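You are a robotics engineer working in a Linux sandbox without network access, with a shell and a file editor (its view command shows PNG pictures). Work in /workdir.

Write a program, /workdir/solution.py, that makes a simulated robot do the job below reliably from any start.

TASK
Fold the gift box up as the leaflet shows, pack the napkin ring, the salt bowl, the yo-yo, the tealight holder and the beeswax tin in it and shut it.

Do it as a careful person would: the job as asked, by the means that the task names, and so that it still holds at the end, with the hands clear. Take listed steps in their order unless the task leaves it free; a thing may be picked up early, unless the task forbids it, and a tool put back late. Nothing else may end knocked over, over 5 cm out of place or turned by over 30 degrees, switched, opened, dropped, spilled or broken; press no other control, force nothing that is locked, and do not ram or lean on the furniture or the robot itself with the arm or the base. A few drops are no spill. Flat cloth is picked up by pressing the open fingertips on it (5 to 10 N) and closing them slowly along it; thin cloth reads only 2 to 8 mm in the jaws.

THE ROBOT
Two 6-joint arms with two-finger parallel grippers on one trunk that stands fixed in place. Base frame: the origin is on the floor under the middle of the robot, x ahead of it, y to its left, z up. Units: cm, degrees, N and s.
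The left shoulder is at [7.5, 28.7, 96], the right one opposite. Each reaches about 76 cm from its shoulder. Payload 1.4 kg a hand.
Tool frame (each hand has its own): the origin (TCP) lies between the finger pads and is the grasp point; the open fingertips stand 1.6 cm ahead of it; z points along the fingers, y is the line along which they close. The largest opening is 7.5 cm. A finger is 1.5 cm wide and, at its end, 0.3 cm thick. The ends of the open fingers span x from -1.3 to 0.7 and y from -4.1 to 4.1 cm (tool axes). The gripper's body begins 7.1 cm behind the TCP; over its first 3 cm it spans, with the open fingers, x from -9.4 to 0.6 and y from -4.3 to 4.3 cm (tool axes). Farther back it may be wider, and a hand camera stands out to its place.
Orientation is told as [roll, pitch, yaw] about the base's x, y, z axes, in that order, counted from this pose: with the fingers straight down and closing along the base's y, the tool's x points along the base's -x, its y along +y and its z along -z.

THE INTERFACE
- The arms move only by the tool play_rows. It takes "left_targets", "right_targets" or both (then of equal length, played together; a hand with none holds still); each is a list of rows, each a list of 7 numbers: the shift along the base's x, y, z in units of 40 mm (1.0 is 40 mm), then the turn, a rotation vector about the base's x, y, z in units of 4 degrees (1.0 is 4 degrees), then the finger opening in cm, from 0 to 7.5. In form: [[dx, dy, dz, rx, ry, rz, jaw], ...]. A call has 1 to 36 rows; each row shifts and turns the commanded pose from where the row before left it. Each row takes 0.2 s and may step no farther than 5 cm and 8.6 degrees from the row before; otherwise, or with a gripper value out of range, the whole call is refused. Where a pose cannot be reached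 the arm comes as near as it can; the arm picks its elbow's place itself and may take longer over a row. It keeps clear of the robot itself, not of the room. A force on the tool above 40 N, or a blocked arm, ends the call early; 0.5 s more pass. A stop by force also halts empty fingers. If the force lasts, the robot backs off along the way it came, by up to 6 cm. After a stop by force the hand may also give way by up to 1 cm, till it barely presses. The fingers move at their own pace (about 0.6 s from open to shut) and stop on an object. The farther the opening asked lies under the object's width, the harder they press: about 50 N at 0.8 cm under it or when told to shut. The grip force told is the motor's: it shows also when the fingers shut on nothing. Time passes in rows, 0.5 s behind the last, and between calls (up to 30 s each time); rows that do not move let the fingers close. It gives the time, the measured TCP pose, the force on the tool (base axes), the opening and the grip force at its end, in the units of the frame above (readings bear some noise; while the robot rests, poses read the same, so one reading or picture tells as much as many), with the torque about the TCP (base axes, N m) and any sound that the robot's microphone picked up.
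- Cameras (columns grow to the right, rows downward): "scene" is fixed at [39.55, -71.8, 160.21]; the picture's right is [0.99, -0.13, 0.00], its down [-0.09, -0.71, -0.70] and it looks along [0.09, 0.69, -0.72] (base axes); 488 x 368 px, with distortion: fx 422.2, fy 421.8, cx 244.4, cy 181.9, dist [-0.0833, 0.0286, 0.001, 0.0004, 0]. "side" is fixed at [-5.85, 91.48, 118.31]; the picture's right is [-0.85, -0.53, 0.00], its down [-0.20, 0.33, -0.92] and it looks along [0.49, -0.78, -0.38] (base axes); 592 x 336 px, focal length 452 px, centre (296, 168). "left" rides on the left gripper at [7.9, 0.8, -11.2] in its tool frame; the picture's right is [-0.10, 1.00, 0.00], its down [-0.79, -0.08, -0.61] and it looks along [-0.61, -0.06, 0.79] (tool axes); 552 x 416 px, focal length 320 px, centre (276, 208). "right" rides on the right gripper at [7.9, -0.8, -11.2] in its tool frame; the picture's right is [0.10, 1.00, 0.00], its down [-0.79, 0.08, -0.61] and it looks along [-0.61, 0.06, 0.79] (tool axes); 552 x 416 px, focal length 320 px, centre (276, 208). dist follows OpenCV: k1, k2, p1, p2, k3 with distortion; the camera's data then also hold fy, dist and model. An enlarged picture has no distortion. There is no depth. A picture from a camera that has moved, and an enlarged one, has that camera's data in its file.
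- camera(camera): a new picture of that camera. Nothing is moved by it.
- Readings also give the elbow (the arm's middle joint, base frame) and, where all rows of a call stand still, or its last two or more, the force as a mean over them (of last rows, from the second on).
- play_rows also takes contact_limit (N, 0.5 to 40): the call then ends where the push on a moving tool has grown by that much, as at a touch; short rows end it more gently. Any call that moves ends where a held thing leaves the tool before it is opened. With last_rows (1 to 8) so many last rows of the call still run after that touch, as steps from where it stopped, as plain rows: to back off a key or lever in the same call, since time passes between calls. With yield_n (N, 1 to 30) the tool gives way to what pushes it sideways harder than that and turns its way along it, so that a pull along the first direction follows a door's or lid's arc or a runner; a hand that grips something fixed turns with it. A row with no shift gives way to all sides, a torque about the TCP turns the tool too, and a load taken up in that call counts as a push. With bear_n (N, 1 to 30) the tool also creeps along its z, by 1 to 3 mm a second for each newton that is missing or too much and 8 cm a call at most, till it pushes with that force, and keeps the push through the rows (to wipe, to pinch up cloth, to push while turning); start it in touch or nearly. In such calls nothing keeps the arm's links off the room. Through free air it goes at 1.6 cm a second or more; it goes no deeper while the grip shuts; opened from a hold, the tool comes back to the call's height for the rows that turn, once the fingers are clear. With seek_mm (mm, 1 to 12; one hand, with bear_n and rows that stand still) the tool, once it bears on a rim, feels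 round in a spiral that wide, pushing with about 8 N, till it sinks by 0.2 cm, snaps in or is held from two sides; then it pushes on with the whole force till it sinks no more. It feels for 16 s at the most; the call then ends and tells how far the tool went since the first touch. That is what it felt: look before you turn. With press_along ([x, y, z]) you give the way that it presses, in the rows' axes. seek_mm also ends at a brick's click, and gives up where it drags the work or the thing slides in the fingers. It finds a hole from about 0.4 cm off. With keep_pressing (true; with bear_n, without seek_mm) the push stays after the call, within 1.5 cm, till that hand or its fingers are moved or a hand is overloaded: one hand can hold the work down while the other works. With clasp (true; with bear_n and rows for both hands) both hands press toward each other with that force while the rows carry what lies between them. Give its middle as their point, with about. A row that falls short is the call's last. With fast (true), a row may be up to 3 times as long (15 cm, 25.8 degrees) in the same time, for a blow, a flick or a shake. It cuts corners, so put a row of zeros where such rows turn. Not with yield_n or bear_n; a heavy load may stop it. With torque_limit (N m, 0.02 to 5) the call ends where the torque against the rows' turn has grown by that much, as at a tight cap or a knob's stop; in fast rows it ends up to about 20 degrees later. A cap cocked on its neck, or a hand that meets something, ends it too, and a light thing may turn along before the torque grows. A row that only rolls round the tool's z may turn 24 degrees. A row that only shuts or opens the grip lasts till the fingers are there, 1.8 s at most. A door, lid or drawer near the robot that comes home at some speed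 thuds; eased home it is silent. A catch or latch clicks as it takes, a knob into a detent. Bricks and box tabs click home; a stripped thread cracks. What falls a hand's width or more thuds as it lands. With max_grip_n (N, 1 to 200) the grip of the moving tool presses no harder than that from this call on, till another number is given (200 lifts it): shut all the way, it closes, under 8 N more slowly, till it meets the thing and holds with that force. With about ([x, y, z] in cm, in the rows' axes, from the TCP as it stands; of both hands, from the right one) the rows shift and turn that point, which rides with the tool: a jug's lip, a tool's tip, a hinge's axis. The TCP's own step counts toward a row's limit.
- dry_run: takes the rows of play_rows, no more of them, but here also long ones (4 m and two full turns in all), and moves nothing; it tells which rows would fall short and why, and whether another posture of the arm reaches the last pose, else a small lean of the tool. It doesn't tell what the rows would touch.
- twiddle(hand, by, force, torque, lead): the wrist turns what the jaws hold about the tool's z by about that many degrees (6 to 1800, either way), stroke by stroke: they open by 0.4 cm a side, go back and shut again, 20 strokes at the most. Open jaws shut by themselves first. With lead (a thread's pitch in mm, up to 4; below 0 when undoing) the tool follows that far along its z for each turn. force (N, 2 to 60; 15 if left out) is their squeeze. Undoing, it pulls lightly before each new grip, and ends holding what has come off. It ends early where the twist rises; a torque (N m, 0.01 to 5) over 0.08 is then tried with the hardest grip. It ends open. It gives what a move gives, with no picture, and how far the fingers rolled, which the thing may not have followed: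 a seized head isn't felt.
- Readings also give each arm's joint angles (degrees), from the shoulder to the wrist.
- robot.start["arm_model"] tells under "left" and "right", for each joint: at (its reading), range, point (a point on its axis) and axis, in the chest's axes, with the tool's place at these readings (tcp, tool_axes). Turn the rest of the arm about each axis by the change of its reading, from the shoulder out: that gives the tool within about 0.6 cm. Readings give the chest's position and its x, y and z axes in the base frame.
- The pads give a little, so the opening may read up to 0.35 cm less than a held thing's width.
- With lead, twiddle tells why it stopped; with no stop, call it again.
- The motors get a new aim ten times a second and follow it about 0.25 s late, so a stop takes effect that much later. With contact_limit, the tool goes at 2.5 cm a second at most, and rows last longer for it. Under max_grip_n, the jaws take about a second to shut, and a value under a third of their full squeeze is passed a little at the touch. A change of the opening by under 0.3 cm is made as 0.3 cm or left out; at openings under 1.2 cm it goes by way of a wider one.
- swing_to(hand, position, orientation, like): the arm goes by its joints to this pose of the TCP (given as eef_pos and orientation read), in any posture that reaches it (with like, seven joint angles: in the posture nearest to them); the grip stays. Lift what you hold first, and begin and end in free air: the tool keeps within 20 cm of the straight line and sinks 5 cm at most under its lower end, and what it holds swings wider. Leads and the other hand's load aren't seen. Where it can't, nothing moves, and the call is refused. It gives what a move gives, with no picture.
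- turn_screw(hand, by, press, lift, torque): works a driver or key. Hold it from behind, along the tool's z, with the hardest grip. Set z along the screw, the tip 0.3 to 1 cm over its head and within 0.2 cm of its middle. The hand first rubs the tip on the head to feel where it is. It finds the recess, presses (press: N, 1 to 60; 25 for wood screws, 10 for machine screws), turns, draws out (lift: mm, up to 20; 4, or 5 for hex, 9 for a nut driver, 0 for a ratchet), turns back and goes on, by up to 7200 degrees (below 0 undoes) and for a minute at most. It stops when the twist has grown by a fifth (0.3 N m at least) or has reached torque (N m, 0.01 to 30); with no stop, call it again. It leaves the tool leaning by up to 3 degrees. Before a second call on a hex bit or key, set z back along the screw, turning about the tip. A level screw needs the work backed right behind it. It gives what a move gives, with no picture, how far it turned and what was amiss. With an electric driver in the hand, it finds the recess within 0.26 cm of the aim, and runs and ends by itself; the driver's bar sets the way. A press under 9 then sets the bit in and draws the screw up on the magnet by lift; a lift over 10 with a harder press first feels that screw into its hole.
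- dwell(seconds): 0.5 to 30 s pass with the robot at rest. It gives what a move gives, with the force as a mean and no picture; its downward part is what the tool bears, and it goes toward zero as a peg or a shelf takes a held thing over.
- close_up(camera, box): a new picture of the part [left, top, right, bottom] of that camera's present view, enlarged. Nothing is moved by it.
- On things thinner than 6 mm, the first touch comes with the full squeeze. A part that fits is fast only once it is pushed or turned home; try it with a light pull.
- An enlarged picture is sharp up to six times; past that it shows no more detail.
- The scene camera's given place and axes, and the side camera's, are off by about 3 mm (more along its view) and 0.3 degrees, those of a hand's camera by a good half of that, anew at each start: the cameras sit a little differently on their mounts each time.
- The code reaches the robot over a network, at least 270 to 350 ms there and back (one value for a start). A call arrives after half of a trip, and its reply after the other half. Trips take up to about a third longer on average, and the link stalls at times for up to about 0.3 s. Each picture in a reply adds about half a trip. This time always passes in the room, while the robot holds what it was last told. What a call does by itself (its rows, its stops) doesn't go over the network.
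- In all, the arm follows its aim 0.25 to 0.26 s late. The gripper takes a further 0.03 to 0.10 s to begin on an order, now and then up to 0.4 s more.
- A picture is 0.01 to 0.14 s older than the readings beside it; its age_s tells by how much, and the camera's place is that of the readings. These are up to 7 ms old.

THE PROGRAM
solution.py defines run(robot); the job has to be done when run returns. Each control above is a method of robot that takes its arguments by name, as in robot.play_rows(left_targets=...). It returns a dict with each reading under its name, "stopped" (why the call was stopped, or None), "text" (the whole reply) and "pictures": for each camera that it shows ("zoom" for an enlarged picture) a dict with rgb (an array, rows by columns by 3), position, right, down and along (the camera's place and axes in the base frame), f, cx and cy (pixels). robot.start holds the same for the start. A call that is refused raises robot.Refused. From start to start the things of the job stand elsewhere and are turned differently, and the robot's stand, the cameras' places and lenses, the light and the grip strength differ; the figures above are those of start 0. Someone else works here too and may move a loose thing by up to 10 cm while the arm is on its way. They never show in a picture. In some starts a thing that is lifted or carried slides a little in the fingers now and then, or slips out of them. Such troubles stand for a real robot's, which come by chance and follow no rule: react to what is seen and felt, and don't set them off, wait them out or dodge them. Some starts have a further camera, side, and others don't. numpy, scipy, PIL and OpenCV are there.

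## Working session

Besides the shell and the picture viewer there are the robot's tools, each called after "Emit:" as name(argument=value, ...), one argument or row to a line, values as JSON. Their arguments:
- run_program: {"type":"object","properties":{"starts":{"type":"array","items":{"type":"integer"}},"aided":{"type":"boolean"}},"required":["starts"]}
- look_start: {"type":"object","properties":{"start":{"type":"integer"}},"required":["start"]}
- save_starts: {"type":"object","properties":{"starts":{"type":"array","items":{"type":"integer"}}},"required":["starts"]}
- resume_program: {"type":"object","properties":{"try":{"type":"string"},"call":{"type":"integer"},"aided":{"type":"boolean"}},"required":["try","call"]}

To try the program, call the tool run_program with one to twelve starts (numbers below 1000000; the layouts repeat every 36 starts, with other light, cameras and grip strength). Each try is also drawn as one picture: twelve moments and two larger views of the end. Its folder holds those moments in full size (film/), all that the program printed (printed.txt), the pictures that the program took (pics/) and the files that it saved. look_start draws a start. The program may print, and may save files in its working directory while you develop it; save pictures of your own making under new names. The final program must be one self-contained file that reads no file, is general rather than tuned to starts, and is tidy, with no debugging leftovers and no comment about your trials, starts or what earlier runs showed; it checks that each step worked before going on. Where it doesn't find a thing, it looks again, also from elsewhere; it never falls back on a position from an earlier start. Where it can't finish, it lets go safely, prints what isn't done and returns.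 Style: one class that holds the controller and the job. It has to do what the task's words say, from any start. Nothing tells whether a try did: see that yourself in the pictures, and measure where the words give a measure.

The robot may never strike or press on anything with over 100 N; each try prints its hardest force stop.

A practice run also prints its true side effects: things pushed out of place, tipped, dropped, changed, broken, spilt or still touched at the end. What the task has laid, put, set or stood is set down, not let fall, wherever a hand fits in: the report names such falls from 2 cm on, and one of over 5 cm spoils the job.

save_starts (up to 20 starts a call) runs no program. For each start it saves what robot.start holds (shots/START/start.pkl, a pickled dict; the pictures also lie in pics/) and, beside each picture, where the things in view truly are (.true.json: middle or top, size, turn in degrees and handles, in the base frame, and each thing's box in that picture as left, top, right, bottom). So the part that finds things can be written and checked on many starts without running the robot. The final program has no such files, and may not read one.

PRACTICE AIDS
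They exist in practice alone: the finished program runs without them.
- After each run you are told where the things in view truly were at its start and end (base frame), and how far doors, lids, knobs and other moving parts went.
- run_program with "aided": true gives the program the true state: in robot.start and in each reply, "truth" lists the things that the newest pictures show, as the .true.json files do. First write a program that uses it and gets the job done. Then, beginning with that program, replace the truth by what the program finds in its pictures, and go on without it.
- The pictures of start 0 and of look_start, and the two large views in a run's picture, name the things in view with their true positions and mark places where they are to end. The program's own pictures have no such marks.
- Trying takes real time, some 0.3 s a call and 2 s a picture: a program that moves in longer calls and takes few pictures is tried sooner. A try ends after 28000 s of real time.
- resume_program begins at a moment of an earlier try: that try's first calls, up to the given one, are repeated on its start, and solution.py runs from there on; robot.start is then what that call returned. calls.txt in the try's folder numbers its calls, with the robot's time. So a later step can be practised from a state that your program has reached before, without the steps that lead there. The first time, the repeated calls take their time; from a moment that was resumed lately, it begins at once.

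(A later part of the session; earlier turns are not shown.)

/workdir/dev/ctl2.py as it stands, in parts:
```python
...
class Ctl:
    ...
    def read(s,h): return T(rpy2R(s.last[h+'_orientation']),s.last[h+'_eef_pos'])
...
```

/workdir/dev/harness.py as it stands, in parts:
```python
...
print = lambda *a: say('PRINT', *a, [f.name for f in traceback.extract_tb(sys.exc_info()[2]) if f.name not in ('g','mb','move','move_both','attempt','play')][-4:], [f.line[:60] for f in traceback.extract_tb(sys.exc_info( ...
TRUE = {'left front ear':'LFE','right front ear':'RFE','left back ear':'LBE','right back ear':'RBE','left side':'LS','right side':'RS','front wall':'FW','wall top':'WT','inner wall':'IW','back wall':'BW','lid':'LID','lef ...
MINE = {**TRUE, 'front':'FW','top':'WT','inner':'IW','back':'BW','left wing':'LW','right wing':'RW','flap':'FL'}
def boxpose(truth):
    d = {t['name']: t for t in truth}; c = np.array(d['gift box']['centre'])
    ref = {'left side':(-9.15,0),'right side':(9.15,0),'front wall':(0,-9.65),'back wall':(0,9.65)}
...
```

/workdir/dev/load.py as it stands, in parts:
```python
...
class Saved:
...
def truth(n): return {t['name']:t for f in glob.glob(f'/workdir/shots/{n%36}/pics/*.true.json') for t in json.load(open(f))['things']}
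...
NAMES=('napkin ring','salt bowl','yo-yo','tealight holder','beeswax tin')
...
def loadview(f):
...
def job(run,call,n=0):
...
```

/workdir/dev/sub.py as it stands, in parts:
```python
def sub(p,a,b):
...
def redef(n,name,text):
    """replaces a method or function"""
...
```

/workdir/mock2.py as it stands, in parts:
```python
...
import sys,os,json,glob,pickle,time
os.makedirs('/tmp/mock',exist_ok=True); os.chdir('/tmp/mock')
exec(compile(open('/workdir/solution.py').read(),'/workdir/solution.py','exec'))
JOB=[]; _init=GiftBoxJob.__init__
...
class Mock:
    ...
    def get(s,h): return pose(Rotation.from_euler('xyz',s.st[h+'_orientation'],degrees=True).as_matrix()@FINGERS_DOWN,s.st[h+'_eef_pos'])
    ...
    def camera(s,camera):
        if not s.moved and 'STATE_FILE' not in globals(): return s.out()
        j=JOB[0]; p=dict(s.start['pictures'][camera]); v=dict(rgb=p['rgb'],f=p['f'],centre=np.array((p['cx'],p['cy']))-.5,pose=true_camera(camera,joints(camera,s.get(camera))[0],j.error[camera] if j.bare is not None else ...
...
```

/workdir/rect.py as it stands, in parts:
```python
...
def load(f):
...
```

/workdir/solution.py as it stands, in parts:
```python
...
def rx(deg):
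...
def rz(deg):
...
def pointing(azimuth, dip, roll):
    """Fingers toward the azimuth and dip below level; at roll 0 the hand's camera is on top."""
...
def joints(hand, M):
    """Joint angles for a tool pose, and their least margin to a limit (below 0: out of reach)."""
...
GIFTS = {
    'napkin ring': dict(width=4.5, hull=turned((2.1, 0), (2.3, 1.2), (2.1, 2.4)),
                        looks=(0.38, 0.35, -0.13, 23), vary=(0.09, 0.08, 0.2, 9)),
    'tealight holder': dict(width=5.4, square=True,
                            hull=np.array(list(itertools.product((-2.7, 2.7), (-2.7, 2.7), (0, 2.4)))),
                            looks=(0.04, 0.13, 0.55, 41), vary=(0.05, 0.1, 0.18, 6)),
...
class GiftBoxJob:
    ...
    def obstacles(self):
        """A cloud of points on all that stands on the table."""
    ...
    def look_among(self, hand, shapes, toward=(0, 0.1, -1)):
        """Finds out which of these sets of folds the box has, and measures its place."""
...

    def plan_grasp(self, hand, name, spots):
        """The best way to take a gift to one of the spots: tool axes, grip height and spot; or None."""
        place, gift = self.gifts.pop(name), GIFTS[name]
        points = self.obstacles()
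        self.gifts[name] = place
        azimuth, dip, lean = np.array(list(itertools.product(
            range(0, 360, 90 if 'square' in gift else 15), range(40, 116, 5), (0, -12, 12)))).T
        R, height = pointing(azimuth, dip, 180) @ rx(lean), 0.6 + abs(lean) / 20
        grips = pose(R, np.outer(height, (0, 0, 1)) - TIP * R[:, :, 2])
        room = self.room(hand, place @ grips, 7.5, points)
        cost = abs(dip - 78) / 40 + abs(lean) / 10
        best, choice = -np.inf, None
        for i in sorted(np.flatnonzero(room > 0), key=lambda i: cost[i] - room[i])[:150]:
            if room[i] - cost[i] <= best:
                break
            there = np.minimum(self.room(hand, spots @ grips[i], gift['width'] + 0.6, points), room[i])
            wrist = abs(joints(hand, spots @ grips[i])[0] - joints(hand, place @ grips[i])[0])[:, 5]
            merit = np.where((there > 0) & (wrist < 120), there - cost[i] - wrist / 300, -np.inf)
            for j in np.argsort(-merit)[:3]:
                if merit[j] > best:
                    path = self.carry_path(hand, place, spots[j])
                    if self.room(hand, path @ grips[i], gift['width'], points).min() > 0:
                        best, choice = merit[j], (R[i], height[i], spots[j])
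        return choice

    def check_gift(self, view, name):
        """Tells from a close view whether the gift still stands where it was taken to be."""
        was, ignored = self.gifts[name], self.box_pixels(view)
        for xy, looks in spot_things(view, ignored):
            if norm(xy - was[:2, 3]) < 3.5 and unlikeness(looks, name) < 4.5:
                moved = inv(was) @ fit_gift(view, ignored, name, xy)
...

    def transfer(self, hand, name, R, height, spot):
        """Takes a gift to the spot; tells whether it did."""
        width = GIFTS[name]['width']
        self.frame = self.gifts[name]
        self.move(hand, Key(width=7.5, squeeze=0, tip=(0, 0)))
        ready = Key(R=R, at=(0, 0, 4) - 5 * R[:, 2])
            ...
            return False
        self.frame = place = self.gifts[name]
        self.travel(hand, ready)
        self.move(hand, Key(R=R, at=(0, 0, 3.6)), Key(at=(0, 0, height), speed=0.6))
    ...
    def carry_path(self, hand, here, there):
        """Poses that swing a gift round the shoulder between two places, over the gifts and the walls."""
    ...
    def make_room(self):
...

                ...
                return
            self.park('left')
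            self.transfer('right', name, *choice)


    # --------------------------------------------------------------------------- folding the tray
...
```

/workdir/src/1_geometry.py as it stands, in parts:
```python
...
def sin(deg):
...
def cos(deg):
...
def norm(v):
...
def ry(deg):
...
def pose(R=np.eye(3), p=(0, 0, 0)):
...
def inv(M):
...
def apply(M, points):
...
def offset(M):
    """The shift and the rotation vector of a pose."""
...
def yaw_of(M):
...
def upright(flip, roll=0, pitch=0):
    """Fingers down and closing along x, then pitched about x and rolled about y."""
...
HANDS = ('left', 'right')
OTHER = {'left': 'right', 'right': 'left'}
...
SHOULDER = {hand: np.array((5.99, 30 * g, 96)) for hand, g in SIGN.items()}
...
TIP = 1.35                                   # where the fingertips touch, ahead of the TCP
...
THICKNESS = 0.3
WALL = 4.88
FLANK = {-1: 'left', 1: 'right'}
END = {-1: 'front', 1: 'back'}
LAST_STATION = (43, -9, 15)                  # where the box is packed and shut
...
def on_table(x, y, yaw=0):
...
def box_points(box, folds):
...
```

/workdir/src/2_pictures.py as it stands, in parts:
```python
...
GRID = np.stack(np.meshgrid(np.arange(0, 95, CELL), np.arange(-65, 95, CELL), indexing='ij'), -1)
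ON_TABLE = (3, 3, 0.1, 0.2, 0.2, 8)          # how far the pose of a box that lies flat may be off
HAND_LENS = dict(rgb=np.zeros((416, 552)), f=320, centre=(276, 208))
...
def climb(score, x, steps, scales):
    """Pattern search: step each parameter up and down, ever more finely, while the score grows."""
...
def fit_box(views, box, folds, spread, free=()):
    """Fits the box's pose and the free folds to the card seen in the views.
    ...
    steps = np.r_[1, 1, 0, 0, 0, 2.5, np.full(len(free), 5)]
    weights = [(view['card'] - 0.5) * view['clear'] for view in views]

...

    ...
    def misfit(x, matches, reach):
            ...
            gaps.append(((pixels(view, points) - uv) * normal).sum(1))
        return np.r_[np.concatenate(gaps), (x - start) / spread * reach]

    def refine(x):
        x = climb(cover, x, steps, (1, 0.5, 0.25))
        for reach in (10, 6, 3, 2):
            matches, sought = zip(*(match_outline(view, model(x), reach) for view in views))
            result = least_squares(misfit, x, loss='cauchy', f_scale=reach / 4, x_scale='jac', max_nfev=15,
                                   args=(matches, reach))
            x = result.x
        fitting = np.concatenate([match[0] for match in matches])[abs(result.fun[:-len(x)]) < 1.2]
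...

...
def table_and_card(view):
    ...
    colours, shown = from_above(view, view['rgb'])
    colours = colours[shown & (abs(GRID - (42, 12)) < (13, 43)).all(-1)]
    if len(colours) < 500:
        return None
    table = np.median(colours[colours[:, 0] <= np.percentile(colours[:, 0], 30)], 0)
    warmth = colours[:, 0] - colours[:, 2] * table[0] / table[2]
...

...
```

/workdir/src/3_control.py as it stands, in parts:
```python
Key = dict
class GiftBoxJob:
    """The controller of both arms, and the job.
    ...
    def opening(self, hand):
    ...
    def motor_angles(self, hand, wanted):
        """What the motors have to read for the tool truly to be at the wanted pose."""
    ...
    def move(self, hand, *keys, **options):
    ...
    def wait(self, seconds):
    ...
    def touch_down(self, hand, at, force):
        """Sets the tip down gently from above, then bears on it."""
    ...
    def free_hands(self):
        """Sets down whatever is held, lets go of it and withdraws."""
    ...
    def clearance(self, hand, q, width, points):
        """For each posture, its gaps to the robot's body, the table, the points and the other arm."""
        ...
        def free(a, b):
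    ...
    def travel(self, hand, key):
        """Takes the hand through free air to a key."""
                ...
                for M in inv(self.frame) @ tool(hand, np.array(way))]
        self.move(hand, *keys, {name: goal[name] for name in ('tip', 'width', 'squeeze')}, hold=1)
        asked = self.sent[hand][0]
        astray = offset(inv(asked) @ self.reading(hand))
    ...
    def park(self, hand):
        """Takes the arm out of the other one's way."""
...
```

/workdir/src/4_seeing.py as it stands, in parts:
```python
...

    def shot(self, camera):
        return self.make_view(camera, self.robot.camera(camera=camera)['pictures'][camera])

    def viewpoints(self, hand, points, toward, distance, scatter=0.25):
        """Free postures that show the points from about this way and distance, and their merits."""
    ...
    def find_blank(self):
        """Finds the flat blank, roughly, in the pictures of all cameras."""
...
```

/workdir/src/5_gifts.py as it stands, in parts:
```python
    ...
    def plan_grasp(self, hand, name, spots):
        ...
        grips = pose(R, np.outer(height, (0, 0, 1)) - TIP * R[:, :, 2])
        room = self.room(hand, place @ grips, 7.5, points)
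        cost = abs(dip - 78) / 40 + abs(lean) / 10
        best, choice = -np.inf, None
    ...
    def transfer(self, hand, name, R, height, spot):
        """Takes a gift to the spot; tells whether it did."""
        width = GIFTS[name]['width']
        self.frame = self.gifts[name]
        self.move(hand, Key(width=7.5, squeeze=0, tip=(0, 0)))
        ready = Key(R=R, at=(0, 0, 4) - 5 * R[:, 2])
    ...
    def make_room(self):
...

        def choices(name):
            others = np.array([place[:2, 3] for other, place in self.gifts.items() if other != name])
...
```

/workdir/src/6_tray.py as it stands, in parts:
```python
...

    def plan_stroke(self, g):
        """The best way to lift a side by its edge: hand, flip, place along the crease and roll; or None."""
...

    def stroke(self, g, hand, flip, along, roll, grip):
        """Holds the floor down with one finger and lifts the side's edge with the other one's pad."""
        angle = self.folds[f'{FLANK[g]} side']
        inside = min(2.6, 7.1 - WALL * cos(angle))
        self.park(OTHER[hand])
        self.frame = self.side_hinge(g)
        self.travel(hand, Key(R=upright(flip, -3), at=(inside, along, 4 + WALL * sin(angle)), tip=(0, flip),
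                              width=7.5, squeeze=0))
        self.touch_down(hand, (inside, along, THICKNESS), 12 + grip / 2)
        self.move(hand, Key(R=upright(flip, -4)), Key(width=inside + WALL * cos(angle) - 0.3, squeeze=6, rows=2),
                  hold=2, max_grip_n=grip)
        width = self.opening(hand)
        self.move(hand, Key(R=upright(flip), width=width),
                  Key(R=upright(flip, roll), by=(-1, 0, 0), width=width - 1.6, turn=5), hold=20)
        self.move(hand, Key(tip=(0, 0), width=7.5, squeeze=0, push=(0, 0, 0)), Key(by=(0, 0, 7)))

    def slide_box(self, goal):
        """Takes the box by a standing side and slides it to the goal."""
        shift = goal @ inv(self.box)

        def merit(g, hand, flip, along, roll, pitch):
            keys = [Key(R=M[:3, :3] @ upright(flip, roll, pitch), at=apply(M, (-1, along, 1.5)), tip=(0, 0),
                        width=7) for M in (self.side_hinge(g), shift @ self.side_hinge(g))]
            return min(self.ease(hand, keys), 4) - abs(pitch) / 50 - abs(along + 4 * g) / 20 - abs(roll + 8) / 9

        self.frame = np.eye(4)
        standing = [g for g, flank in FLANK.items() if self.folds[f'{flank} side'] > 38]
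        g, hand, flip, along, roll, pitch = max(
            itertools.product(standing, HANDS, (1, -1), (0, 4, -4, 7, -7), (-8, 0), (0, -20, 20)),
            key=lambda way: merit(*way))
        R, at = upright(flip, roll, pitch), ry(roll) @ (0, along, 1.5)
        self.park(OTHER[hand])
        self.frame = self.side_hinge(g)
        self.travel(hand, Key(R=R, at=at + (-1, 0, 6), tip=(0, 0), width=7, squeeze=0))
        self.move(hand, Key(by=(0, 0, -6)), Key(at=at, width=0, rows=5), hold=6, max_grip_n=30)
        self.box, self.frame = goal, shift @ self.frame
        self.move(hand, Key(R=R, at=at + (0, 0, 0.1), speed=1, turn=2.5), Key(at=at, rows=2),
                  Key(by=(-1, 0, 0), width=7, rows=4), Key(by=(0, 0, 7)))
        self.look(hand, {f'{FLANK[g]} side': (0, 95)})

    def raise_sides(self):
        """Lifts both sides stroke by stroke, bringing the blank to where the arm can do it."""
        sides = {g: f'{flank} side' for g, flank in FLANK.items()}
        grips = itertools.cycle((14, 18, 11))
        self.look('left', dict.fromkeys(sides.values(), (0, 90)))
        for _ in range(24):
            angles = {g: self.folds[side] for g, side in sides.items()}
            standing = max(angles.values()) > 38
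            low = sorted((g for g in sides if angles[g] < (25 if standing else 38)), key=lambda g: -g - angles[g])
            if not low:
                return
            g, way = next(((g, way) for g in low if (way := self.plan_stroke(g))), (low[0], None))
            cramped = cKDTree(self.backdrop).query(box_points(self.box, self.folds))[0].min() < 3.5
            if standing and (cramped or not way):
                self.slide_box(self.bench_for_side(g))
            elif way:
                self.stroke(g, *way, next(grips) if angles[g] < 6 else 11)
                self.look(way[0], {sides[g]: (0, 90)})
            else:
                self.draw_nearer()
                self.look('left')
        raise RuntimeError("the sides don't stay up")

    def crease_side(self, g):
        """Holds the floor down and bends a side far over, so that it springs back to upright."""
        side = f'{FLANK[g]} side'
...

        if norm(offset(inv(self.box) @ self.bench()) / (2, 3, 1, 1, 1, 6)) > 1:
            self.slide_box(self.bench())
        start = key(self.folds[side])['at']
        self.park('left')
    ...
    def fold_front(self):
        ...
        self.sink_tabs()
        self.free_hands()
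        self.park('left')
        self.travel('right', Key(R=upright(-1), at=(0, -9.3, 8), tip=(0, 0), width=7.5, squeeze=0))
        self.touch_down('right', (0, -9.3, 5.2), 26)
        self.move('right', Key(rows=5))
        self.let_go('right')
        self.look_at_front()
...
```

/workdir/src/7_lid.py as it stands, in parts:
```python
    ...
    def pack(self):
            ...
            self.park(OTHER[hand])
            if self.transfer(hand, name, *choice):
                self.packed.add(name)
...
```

View /workdir/pics/m.png

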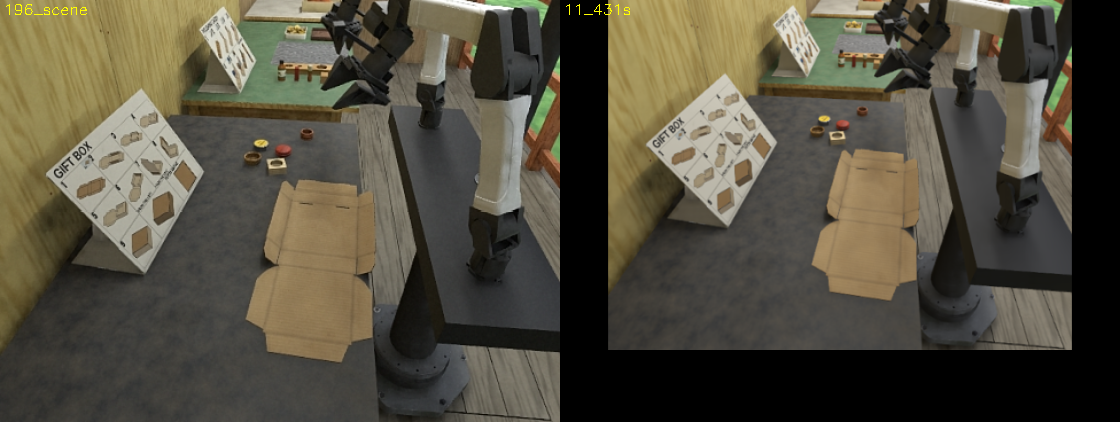

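```bash
cd /workdir
cat > /tmp/e.py <<'E'
exec(open('/workdir/dev/sub.py').read())
sub(2,'''        return np.r_[np.concatenate(gaps), (x - start) / spread * reach]

    def refine(x):
        x = climb(cover, x, steps, (1, 0.5, 0.25))
''','''        gaps = np.concatenate(gaps) * 4 / reach
        return reach * np.r_[np.sign(gaps) * np.sqrt(np.log1p(gaps**2)) / 4, (x - start) / spread]

    def refine(x):
        x = np.clip(climb(cover, x, steps, (1, 0.5, 0.25)), bounds[0] + 1, bounds[1] - 1)
''')
sub(2,'''            result = least_squares(misfit, x, loss='cauchy', f_scale=reach / 4, x_scale='jac', max_nfev=15,
                                   args=(matches, reach))
''','''            result = least_squares(misfit, x, bounds=bounds, x_scale='jac', max_nfev=15, args=(matches, reach))
''')
sub(2,'''    weights = [(view['card'] - 0.5)''','''    bounds = np.transpose([(-np.inf, np.inf)] * 6 + list(free.values())) + [[-7], [7]]
    weights = [(view['card'] - 0.5)''')
sub(4,'''    def shot(self, camera):
''','''    def shot(self, camera):
        """A new view, taken once the soft arms have stopped swaying."""
        self.wait(1.2)
''')
sub(3,'''        self.move(hand, *keys, {name: goal[name] for name in ('tip', 'width', 'squeeze')}, hold=1)
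''','''        self.move(hand, *keys[:-1], Key(keys[-1], rows=3), {name: goal[name] for name in ('tip', 'width', 'squeeze')})
''')
redef(6,'plan_stroke','''
    def stroke_keys(self, g, flip, along, roll):
        """The keys above a side's crease, on the floor beside it, and rolled over."""
        angle = self.folds[f'{FLANK[g]} side']
        inside = min(2.6, 7.1 - WALL * cos(angle))
        return [Key(R=upright(flip, -3), at=(inside, along, 3.5 + WALL * sin(angle)), tip=(0, flip),
                    width=7.5, squeeze=0),
                Key(R=upright(flip, -4), at=(inside, along, THICKNESS), push=(0, 0, -18)),
                Key(R=upright(flip, roll), by=(-1, 0, 0), width=5), Key(by=(0, 0, 6), width=7.5, push=(0, 0, 0))]

    def plan_stroke(self, g):
        """The best way to lift a side by its edge: hand, flip, place along the crease and roll; or None."""
        self.frame = self.side_hinge(g)
        rolls = (30, 38, 46) if self.folds[f'{FLANK[g]} side'] > 6 else (30,)
        ways = []
        for hand, flip, along, roll in itertools.product(HANDS, (1, -1), (0, -3, 3, -6, 6), rolls):
            ease = self.ease(hand, self.stroke_keys(g, flip, along, roll))
            if ease > 0.3:
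                ways.append((min(ease, 3) - abs(along) / 10 + roll / 10, hand, flip, along, roll))
        return max(ways)[1:] if ways else None
''')
redef(6,'stroke','''
    def stroke(self, g, hand, flip, along, roll, grip):
        """Holds the floor down with one finger and lifts the side's edge with the other one's pad."""
        above, beside, _, away = self.stroke_keys(g, flip, along, roll)
        span = beside['at'][0] + WALL * cos(self.folds[f'{FLANK[g]} side'])
        self.park(OTHER[hand])
        self.frame = self.side_hinge(g)
        self.travel(hand, above)
        self.touch_down(hand, beside['at'], 12 + grip / 2)
        self.move(hand, Key(R=beside['R']), Key(width=span - 0.3, squeeze=6, rows=2), hold=2, max_grip_n=grip)
        width = self.opening(hand)
        self.move(hand, Key(R=upright(flip), width=width),
                  Key(R=upright(flip, roll), by=(-1, 0, 0), width=width - 1.6, turn=5), hold=20)
        self.move(hand, Key(tip=(0, 0), width=7.5, squeeze=0, push=(0, 0, 0)), away)
        self.look_at_side(hand, g)

    def look_at_side(self, hand, g):
        self.move(hand, Key(width=0, squeeze=0, tip=(0, 0)))
        ears = [f'{FLANK[g]} {end} ear' for end in END.values()]
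        self.look(hand, {f'{FLANK[g]} side': (0, 95)}, ('floor', 'front', *ears), (-0.2 * g, -0.3, -1))
''')
redef(6,'slide_box','''
    def slide_box(self, goal):
        """Takes the box by a standing side and slides it to the goal."""
        shift = goal @ inv(self.box)

        def merit(g, hand, flip, along, roll, pitch):
            keys = [Key(R=M[:3, :3] @ upright(flip, roll, pitch), at=apply(M, (-1, along, z)), tip=(0, 0), width=7)
                    for M in (self.side_hinge(g), shift @ self.side_hinge(g)) for z in (1.5, 7.5)]
            ease = self.ease(hand, keys)
            return min(ease, 4, 5 * ease) - abs(pitch) / 50 - abs(along + 4 * g) / 20 - abs(roll + 8) / 9

        self.frame = np.eye(4)
        angles = {g: self.folds[f'{flank} side'] for g, flank in FLANK.items()}
        standing = [g for g in angles if angles[g] >= min(max(angles.values()), STANDING)]
        g, hand, flip, along, roll, pitch = max(
            itertools.product(standing, HANDS, (1, -1), (0, 4, -4, 7, -7), (-8, 0), (0, -20, 20)),
            key=lambda way: merit(*way))
        R, at = upright(flip, roll, pitch), ry(roll) @ (0, along, 1.5)
        self.park(OTHER[hand])
        self.frame = self.side_hinge(g)
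        self.travel(hand, Key(R=R, at=at + (-1, 0, 6), tip=(0, 0), width=7, squeeze=0))
        self.move(hand, Key(by=(0, 0, -6)), Key(at=at, width=0, rows=5), hold=6, max_grip_n=30)
        self.box, self.frame = goal, shift @ self.frame
        self.move(hand, Key(R=R, at=at + (0, 0, 0.1), speed=1, turn=2.5), Key(at=at, rows=2),
                  Key(by=(-1, 0, 0), width=7, rows=8), Key(by=(0, 0, 6.5)))
        self.look_at_side(hand, g)
''')
redef(6,'raise_sides','''
    def raise_sides(self):
        """Lifts both sides stroke by stroke, bringing the blank to where the arm can do it."""
        sides = {g: f'{flank} side' for g, flank in FLANK.items()}
        grips = itertools.cycle((14, 18, 11))
        for g, side in sides.items():
            if side in self.folds:
                self.look_at_side('left', g)
            self.folds.setdefault(side, 0)
        for _ in range(30):
            angles = {g: self.folds[side] for g, side in sides.items()}
            low = sorted((g for g in sides if angles[g] < STANDING), key=lambda g: -g - angles[g])
            if not low:
                return
            g, way = next(((g, way) for g in low if (way := self.plan_stroke(g))), (low[0], None))
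            cramped = cKDTree(self.backdrop).query(box_points(self.box, self.folds))[0].min() < 3.5
            if way and not (cramped and len(low) == 1):
                self.stroke(g, *way, next(grips) if angles[g] < 12 else 11)
            elif max(angles.values()) > 38:
                self.slide_box(self.bench_for_side(g))
            else:
                self.draw_nearer()
                self.look('left')
        raise RuntimeError("the sides don't stay up")
''')
sub(1,"WALL = 4.88\n","WALL = 4.88\nSTANDING = 55                                # a side that has come up this far can be handled\n")
sub(6,'''        if norm(offset(inv(self.box) @ self.bench()) / (2, 3, 1, 1, 1, 6)) > 1:
            self.slide_box(self.bench())
        start''','''        if self.folds[side] < STANDING:
            self.raise_sides()
        self.to_bench()
        start''')
sub(6,'''    def crease_side(self, g):''','''    def to_bench(self):
        for _ in range(2):
            if norm(offset(inv(self.box) @ self.bench()) / (1.6, 3, 1, 1, 1, 6)) > 1:
                self.slide_box(self.bench())

    def crease_side(self, g):''')
sub(8,'''                self.free_hands()
''','''                self.free_hands()
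                if self.folds and not self.tray_held:
                    with contextlib.suppress(RuntimeError, self.robot.Refused):
                        self.park('right')
                        self.look('left')
''')
sub(5,'''        room = self.room(hand, place @ grips, 7.5, points)
''','''        room = np.minimum(self.room(hand, place @ grips, 7.5, points),
                          self.room(hand, place @ pose(R, (0, 0, 4) - (5 + TIP) * R[:, :, 2]), 7.5, points))
''')
E
python3 /tmp/e.py; time python3 /tmp/a.py; python3 mk2.py g2; time G='TIGHT|rror|mock|PRINT|GAVE' python3 mock2.py 1
```

```text
_start1 L:-0/-0/0 R:-1/-0/0 R:8/7/8 R:9/9/9 R:10/9/9 R:14/13/13 L:-0/-1/0 R:43/13/14 L:-2/-2/3 L:3/14/18 L:26/25/28 R:14/15/14 L:75/75/73 R:30/41/33 L:76/76/73 L:85/86/85 R:13/28/13 L:79/101/82 R:14/35/13
start10 L:1/1/0 R:-0/-0/0 L:0/0/0 R:-0/-0/0 L:0/0/0 R:-0/-1/0 L:0/1/0 R:-0/-0/0 L:1/0/0 R:-0/-0/0
start20 L:1/-0/0 R:59/0/0 L:13/10/11 L:24/25/23 L:34/34/32
start23 L:-0/0/0 R:0/0/0 R:5/5/4 R:17/17/16 R:31/31/29 R:48/48/45 R:48/47/45 L:1/1/0 R:48/48/45 L:8/9/7 R:48/48/45 L:10/12/9 L:30/31/28 R:51/51/48 R:51/51/48 R:51/51/48
start28 L:-3/-3/0 R:5/5/0 R:13/10/11 R:32/22/26 R:43/49/42 L:19/3/17 L:36/35/34 R:44/47/41 R:64/66/44 R:65/67/35 L:84/85/83 L:81/84/82 R:38/39/35 R:84/84/81
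_start5 L:0/-0/0 R:0/0/0 R:5/5/5 R:15/15/15 L:1/-1/0 R:18/17/17 R:34/33/32 R:77/77/75 R:78/78/75 L:4/-4/5 L:18/23/17 L:36/40/34 R:78/77/75 L:84/84/84 R:83/83/81
PRINT Trouble in finding the blank: the right hand's pictures of the blank don't agree ['calibrate'] []
Error KeyError('scene_orientation') [('attempt', 1792), ('calibrate', 1014), ('find_blank', 976), ('shot', 938), ('call', 1843), ('camera', 36), ('get', 20)]
mock 1 calls 81 time 158
real	0m24.875s
user	0m24.783s
sys	0m0.191s

real	0m6.125s
user	0m5.986s
sys	0m0.176s
```

```bash
cd /workdir && cat > /tmp/b.py <<'E'
exec(open('/workdir/dev/load.py').read())
fs=sorted(glob.glob('/tmp/mock/view_*.pkl'),key=lambda f:__import__('os').path.getmtime(f))[-11:]
for f in fs:
    v=loadview(f); fit=fit_box([v],v['box'],{},(8,8,8,15,15,15)) if 'card' in v else None; print(f[-7:],v['camera'],v.get('table'),v.get('tan'),fit and (fit.share,offset(inv(v['box'])@fit.box)))
E
python3 /tmp/b.py
```

```text
050.pkl right None None None
053.pkl right None None None
056.pkl right None None None
059.pkl right None None None
062.pkl right None None None
065.pkl right None None None
068.pkl right None None None
071.pkl right None None None
074.pkl right None None None
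077.pkl right None None None
080.pkl right [70. 65. 62.] [170. 135.  90.] (np.float64(1.0), array([ 1.9 ,  0.13, -0.27,  1.4 , -1.23, -2.45]))
```

```bash
cd /workdir && cat > /tmp/e.py <<'E'
exec(open('/workdir/dev/sub.py').read())
sub(2,"(abs(GRID - (42, 12)) < (13, 43))","(abs(GRID - (45, 12)) < (15, 43))")
sub(2,"np.percentile(colours[:, 0], 30)","np.percentile(colours[:, 0], 15)")
sub(2,"ON_TABLE = (3, 3, 0.1, 0.2, 0.2, 8)","ON_TABLE = (3, 3, 0.2, 0.4, 0.4, 8)")
sub('/workdir/mock2.py',"if not s.moved and 'STATE_FILE' not in globals(): return s.out()","if camera not in HANDS or not s.moved and 'STATE_FILE' not in globals(): return s.out()")
E
python3 /tmp/e.py; cat > dev/t_blank.py <<'E'
exec(open('/workdir/dev/load.py').read())
GiftBoxJob.wait=lambda s,t:None
out=[]
for n in sorted(int(d.split('/')[-1]) for d in glob.glob('/workdir/shots/*')):
    r=Saved(0); r.start=pickle.load(open(f'/workdir/shots/{n}/start.pkl','rb')); s=GiftBoxJob(r)
    try: s.find_blank(); e=offset(inv(boxpose(list(truth(n).values())))@s.box); out.append('%d:%.1f,%.0f'%(n,norm(e[:2]),e[5]))
    except Exception as x: out.append('%d:%r'%(n,x))
print(*out)
E
time python3 dev/t_blank.py; python3 mk2.py g2; time G='TIGHT|rror|mock|PRINT|GAVE' python3 mock2.py 1
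```

```text
0:0.5,0 1:0.2,0 2:0.6,0 3:0.9,0 4:0.2,0 5:0.2,-0 6:0.8,-0 7:0.3,-0 8:1.3,-0 9:0.6,-0 10:0.3,0 11:0.6,-0 12:0.1,0 13:0.2,-0 14:0.5,0 15:0.6,0 16:0.2,-0 17:0.3,0 18:0.3,-0 19:0.7,-0 20:0.9,0 21:1.0,0 22:0.0,-0 23:0.5,0 24:1.0,0 25:0.7,-0 26:0.3,0 27:1.0,-0 28:0.2,-0 29:0.3,-0 30:0.6,-1 31:0.2,-0 32:1.0,-0 33:0.7,-0 34:0.3,0 35:0.7,-0
PRINT Trouble in shutting the lid: the lid springs open ['shut'] []
PRINT Trouble in shutting the lid: the lid springs open ['shut'] []
PRINT Trouble in shutting the lid: the lid springs open ['shut'] []
PRINT Trouble in shutting the lid: the lid springs open ['shut'] []
GAVE UP shutting the lid
mock 1 calls 590 time 1759
real	0m10.620s
user	0m10.340s
sys	0m0.473s

real	0m57.640s
user	0m56.916s
sys	0m0.642s
```

```bash
cd /workdir && cat > /tmp/e.py <<'E'
exec(open('/workdir/dev/sub.py').read())
sub(7,'''        self.park('left')
        self.look_among('right', [dict(back=88, lid=92, flap=88), dict(back=88, lid=75, flap=70),
                                  dict(back=42, lid=57, flap=60)], (0.5, 0.2, -1))
''','''        shapes = dict(back=88, lid=92, flap=88), dict(back=88, lid=75, flap=70), dict(back=42, lid=57, flap=60)
        self.folds.update(shapes[0])
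        self.park('left')
        self.look_among('right', shapes, (0.5, 0.2, -1))
''')
redef(5,'plan_grasp','''
    def plan_grasp(self, hand, name, spots):
        """The best way to take a gift to one of the spots: tool axes, grip height, skew and spot; or None.

        A square gift may be taken a little askew: the jaws turn it as they close.
        """
        place, gift = self.gifts.pop(name), GIFTS[name]
        points = self.obstacles()
        self.gifts[name] = place
        sides = (range(0, 360, 90), (0, -14, 14)) if 'square' in gift else (range(0, 360, 15), [0])
        azimuth, skew, dip, lean = np.array(list(itertools.product(*sides, range(40, 116, 5), (0, -12, 12)))).T
        R, height = pointing(azimuth, dip, 180) @ rx(lean), 0.6 + abs(lean) / 20
        grips, places = pose(R, np.outer(height, (0, 0, 1)) - TIP * R[:, :, 2]), place @ pose(rz(skew))
        room = np.minimum(self.room(hand, places @ grips, 7.5, points),
                          self.room(hand, places @ pose(R, (0, 0, 4) - (5 + TIP) * R[:, :, 2]), 7.5, points))
        cost = abs(dip - 78) / 40 + abs(lean) / 10 + abs(skew) / 7
        best, choice = -np.inf, None
        for i in sorted(np.flatnonzero(room > 0), key=lambda i: cost[i] - room[i])[:150]:
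            if room[i] - cost[i] <= best:
                break
            there = np.minimum(self.room(hand, spots @ grips[i], gift['width'] + 0.6, points), room[i])
            wrist = abs(joints(hand, spots @ grips[i])[0] - joints(hand, places[i] @ grips[i])[0])[:, 5]
            merit = np.where((there > 0) & (wrist < 120), there - cost[i] - wrist / 300, -np.inf)
            for j in np.argsort(-merit)[:3]:
                if merit[j] > best:
                    path = np.r_[self.carry_path(hand, places[i], spots[j]), [spots[j] @ pose(p=(0, 0, 7))]]
                    if self.room(hand, path @ grips[i], gift['width'], points).min() > 0:
                        best, choice = merit[j], (R[i], height[i], skew[i], spots[j])
        return choice
''')
sub(5,"def transfer(self, hand, name, R, height, spot):","def transfer(self, hand, name, R, height, skew, spot):")
sub(5,'''        self.frame = self.gifts[name]
        self.move(hand, Key(width=7.5''','''        self.frame = self.gifts[name] @ pose(rz(skew))
        self.move(hand, Key(width=7.5''')
sub(5,"self.frame = place = self.gifts[name]\n","self.frame = place = self.gifts[name] @ pose(rz(skew))\n")
sub('/workdir/mock2.py',"os.makedirs('/tmp/mock',exist_ok=True); os.chdir('/tmp/mock')","D='/tmp/mock/'+sys.argv[1]; os.makedirs(D,exist_ok=True); os.chdir(D); os.system('rm -f *.pkl')")
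sub('/workdir/mock2.py',"open('/workdir/solution.py').read()","open(os.environ.get('SRC','/workdir/solution.py')).read()")
E
python3 /tmp/e.py; rm -f /tmp/mock/*.pkl; python3 mk2.py g2; cat > mockall.sh <<'E'
#!/bin/bash
# mockall.sh starts...: runs the mock on a snapshot of solution.py; output in /tmp/mock/out_N.txt
cp /workdir/solution.py /tmp/mock/snap.py; export SRC=/tmp/mock/snap.py G='TIGHT|rror|mock|PRINT|GAVE' OMP_NUM_THREADS=1 OPENBLAS_NUM_THREADS=1
echo "$@" | tr ' ' '\n' | xargs -P 2 -I{} sh -c 'python3 /workdir/mock2.py {} > /tmp/mock/out_{}.txt 2>&1; rm -f /tmp/mock/{}/view*'
for n in "$@"; do uniq /tmp/mock/out_$n.txt | cut -c1-${W:-170} | tail -${T:-6}; done
E
chmod +x mockall.sh; time ./mockall.sh 5 10 20 23 28 14 19 8
```

```text
mock 5 calls 507 time 1468
PRINT Trouble in raising the sides: the left hand can't reach ['stroke', 'stroke', 'travel', 'target'] ['self.travel(hand, above)']
mock 10 calls 542 time 1523
PRINT Trouble in packing the gifts: no gift can be reached ['pack'] []
GAVE UP packing the gifts
mock 20 calls 496 time 1430
TIGHT left joint 49.7 [ 55.  25. 125.  27.  93. -24.] body/table/leaflet/arm [ 0.9  2.3 10.5 25.4] ['travel', 'move', 'mb', 'move_both']
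TIGHT left joint 18.0 [ 31.  15. 157.  -5.  70. -53.] body/table/leaflet/arm [ 1.  -1.4 25.1 12. ] ['hold_side', 'move', 'mb', 'move_both']
mock 23 calls 519 time 1499
mock 28 calls 493 time 1444
mock 14 calls 519 time 1479
PRINT Trouble in raising the sides: the left hand can't reach ['stroke', 'stroke', 'travel', 'target'] ['self.travel(hand, above)']
GAVE UP raising the sides
mock 19 calls 204 time 372
mock 8 calls 514 time 1498
real	3m31.524s
user	6m13.102s
sys	0m6.709s
```

```bash
cd /workdir && cat > /tmp/e.py <<'E'
exec(open('/workdir/dev/sub.py').read())
sub(3,"Key(keys[-1], rows=3), {name: goal[name] for name in ('tip', 'width', 'squeeze')})","Key(keys[-1], rows=3), key)")
E
python3 /tmp/e.py; python3 mk2.py g2; cat > /tmp/b.py <<'E'
exec(open('/workdir/dev/load.py').read())
s=job('089_start20',82,20); n='tealight holder'; P=s.gifts[n]; print(P[:3,3],yaw_of(P)); print(s.backdrop[(s.backdrop[:,2]==74)&(abs(s.backdrop[:,1])<12)][:,:2].T)
del s.gifts[n]; pts=s.obstacles()
for hand in HANDS:
  for roll in (180,0):
    az,dip=np.array(list(itertools.product(range(-60,61,5),range(10,70,5)))).T
    R=pointing(az,dip,roll); M=pose(R,P[:3,3]+(0,0,1.0)-TIP*R[:,:,2]); q,m=joints(hand,M); m2=s.motor_angles(hand,M)[1]; c=s.clearance(hand,q,7.5,pts); r=s.room(hand,M,7.5,pts)
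    for i in np.argsort(-r)[:5]: print(hand,roll,az[i],dip[i],r[i].round(2),m[i].round(),m2[i].round(),c[i])
for k in range(36):
    t=truth(k)
    for n in NAMES:
        c=np.array(t[n]['centre'][:2]); d=norm(c-SHOULDER['right'][:2])
        if d>61 or d<22: print(k,n[:4],c,round(d),round(norm(c-SHOULDER['left'][:2])),t[n]['yaw'],end=' | ')
E
python3 /tmp/b.py
```

```text
[70.    2.43 74.  ] -4.32
[[ 90.5  90.5  90.5  90.5  90.5  90.5  79.5  78.5  78.5  78.5  78.5  79. ]
 [-11.   -9.   -7.   -5.   -3.   -1.    1.    3.    5.    7.    9.   11. ]]
left 180 -25 40 1.58 8.0 21.0 [15.73  1.02  0.96 41.19]
left 180 -20 40 1.52 8.0 21.0 [15.73  1.02  1.   40.78]
left 180 -30 40 1.24 6.0 20.0 [15.71  1.02  0.98 41.58]
left 180 -15 40 1.02 5.0 19.0 [15.71  1.02  0.94 40.36]
left 180 -35 40 0.28 1.0 18.0 [15.68  1.02  0.91 41.95]
left 0 15 40 -5.18 -26.0 -24.0 [15.66 -1.5  -1.29 35.92]
left 0 -60 45 -5.61 -27.0 -27.0 [15.59 -0.49  0.14 44.38]
left 0 15 35 -5.7 -29.0 -26.0 [15.76 -2.47 -1.31 35.62]
left 0 20 35 -5.74 -29.0 -20.0 [15.63 -2.35 -1.2  35.4 ]
left 0 20 30 -5.74 -29.0 -23.0 [15.65 -3.35 -1.48 35.33]
right 180 5 30 -0.18 -1.0 0.0 [15.67 -1.55 -0.41 20.14]
right 180 -10 15 -0.42 -2.0 1.0 [15.59 -5.53 -0.02 17.9 ]
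right 180 25 35 -0.77 -4.0 -1.0 [15.66 -0.18 -0.59 23.2 ]
right 180 30 35 -0.99 -5.0 -2.0 [15.66 -0.18 -0.32 24.06]
right 180 50 30 -1.73 -9.0 -3.0 [15.65 -1.55  1.8  28.39]
right 0 60 35 -6.91 -34.0 -34.0 [15.67 -2.47 -0.41 32.5 ]
right 0 -5 35 -7.4 -36.0 -36.0 [15.71 -2.47 -1.35 20.32]
right 0 55 40 -7.45 -37.0 -36.0 [15.74 -1.5  -1.09 31.54]
right 0 60 30 -7.48 -37.0 -36.0 [15.7  -3.42 -0.48 33.05]
right 0 0 45 -7.75 -37.0 -38.0 [15.62 -0.5  -0.8  19.67]
4 bees [62.5  0.8] 64 64 -33.0 | 7 teal [ 25.9 -23.5] 21 57 -94.0 | 8 yo-y [ 22.2 -25.1] 17 57 98.0 | 10 bees [67.3 -8.6] 65 72 -110.0 | 17 bees [ 25.2 -25.9] 20 59 -4.0 | 19 yo-y [65.1 -9. ] 63 71 -150.0 | 20 teal [70.1  2.1] 72 70 -5.0 | 27 yo-y [64.  -1.6] 65 66 -59.0 | 29 napk [67.7 -9.9] 65 73 141.0 | 33 bees [57.1  4.4] 62 57 52.0 | 
```

```bash
cd /workdir && cat > /tmp/e.py <<'E'
exec(open('/workdir/dev/sub.py').read())
s=open('/workdir/src/5_gifts.py').read(); i=s.index("        def choices(name):")
open('/workdir/src/5_gifts.py','w').write(s[:i]+'''        def choices():
            for hand, name in itertools.product(HANDS[::-1], filter(in_the_way, self.gifts)):
                others = np.array([place[:2, 3] for other, place in self.gifts.items() if other != name])
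                free = cells[cKDTree(others).query(cells)[0] > 8.3]
                free = free[cKDTree(self.backdrop[:, :2]).query(free)[0] > 7]
                for x, y in sorted(free, key=lambda xy: norm((xy - (48, -14)) * (0.6, 1)))[:60:12]:
                    choice = self.plan_grasp(hand, name, on_table(x, y, np.arange(0, 360, 15)))
                    if choice:
                        yield hand, name, *choice

        for _ in range(14):
            choice = next(choices(), None)
            if not choice:
                return
            self.transfer(*choice)
''')
sub(5,'''        width = GIFTS[name]['width']
        self.frame =''','''        width = GIFTS[name]['width']
        self.park(OTHER[hand])
        self.frame =''')
sub(7,'''            self.park(OTHER[hand])
            if self.transfer''','''            if self.transfer''')
E
python3 /tmp/e.py; python3 mk2.py g2; time ./mockall.sh 10 20 19 29
```

```text
TIGHT left joint 12.8 [-12.  69.  65.  50.  97. 105.] body/table/leaflet/arm [14.9 -9.6 10.9 46.6] ['stroke', 'move', 'mb', 'move_both']
TIGHT left joint 12.5 [-12.  66.  70.  48.  97. 105.] body/table/leaflet/arm [13.9 -9.6 12.2 46.6] ['stroke', 'move', 'mb', 'move_both']
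mock 10 calls 512 time 1472
PRINT Trouble in packing the gifts: no gift can be reached ['pack'] []
GAVE UP packing the gifts
mock 20 calls 496 time 1431
TIGHT left joint 13.2 [ -5.  71.  61.  53.  97. 105.] body/table/leaflet/arm [15.2 -9.8  9.7 46.3] ['stroke', 'move', 'mb', 'move_both']
TIGHT left joint 12.8 [ -4.  67.  67.  50.  97. 105.] body/table/leaflet/arm [14.7 -9.7 10.6 46.3] ['stroke', 'move', 'mb', 'move_both']
mock 19 calls 501 time 1439
TIGHT left joint -0.2 [  6.  60.  59.  88.  84. 102.] body/table/leaflet/arm [15.6 -5.9 13.2 46. ] ['stroke', 'move', 'mb', 'move_both']
TIGHT left joint -0.2 [  6.  60.  59.  88.  84. 102.] body/table/leaflet/arm [15.6  6.2 17.9 46. ] ['look_at_side', 'move', 'mb', 'move_both']
mock 29 calls 506 time 1474
real	1m39.442s
user	3m12.234s
sys	0m2.444s
```

```bash
cd /workdir && cat > /tmp/b.py <<'E'
exec(open('/workdir/dev/load.py').read())
s=job('089_start20',82,20); n='tealight holder'; P=s.gifts[n]; print({k[:4]:v[:2,3] for k,v in s.gifts.items()})
g=s.gifts.pop(n); pts=s.obstacles(); s.gifts[n]=g
for dip in (40,45):
  R=pointing(-18,dip,180)
  for p in ((0,0,.6),(0,0,4)-5*R[:,2]):
    M=pose(R,P[:3,3]+p-TIP*R[:,2])[None]; print(dip,s.room('left',M,7.5,pts),joints('left',M),s.clearance('left',joints('left',M)[0],7.5,pts))
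for xy in ((55,-10),(58,-8),(52,-15),(50,-18),(60,-4)):
    c=s.plan_grasp('left',n,on_table(*xy,np.arange(0,360,15))); print(xy,c and c[1:3],cKDTree(s.workspace()[:,:2]).query(xy)[0],norm(xy-SHOULDER['right'][:2]))
E
python3 /tmp/b.py; grep -E "transfer|gifts" /tmp/mock/20/log.txt | head -5
```

```text
{'napk': array([58.37, -1.43]), 'teal': array([70.  ,  2.43]), 'salt': array([ 54.57, -11.5 ]), 'yo-y': array([ 57.5, -23.3]), 'bees': array([ 42.77, -10.07])}
40 [1.34] (array([[24.29, 84.62, 28.69, 16.86, 94.81,  4.05]]), array([6.69])) [[15.72  0.62  0.54 40.61]]
40 [2.5] (array([[24.72, 61.87, 59.27,  9.05, 95.15,  4.33]]), array([37.27])) [[16.21  7.24  5.06 40.49]]
45 [-4.54] (array([[24.15, 90.36, 13.76, 31.04, 94.34,  4.35]]), array([-18.69])) [[15.62  0.66  1.85 40.67]]
45 [2.5] (array([[24.53, 67.7 , 43.84, 23.65, 94.61,  4.63]]), array([21.84])) [[15.91  7.58  5.42 40.56]]
(55, -10) (np.float64(1.2), np.int64(0)) 4.283514794737452 52.933733100925345
(58, -8) (np.float64(1.2), np.int64(0)) 5.45189868128133 56.47158666090408
(52, -15) (np.float64(1.2), np.int64(0)) 4.9263072630645155 48.39338901131021
(50, -18) (np.float64(1.2), np.int64(0)) 6.060404469554392 45.616664718061095
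(60, -4) (np.float64(1.2), np.int64(0)) 6.52180285756074 59.94230642876531
gifts napk:0.5,0.1 teal:7.9,5.4,-7 salt:0.5,0.1 yo-y:0.5,0.1 bees:0.6,0.2 depth 68.5
== finding the gifts call 124 t 228 cpu 12
transfer right napkin ring 0.6 0 w4.5F0 w4.5F0 w4.5F0
transfer right beeswax tin 0.6 0 w5.0F0 w5.0F0 w5.0F0
transfer right napkin ring 0.6 0 w4.5F0 w4.5F0 w4.5F0
```

```bash
cd /workdir && FOOT=78 ./mockall.sh 20 && grep -E "transfer" /tmp/mock/20/log.txt | head -4
```

```text
PRINT Trouble in packing the gifts: no gift can be reached ['pack'] []
GAVE UP packing the gifts
mock 20 calls 496 time 1431
transfer right napkin ring 0.6 0 w4.5F0 w4.5F0 w4.5F0
transfer right beeswax tin 0.6 0 w5.0F0 w5.0F0 w5.0F0
transfer right napkin ring 0.6 0 w4.5F0 w4.5F0 w4.5F0
transfer right salt bowl 0.6 0 w5.2F0 w5.2F0 w5.2F0
```

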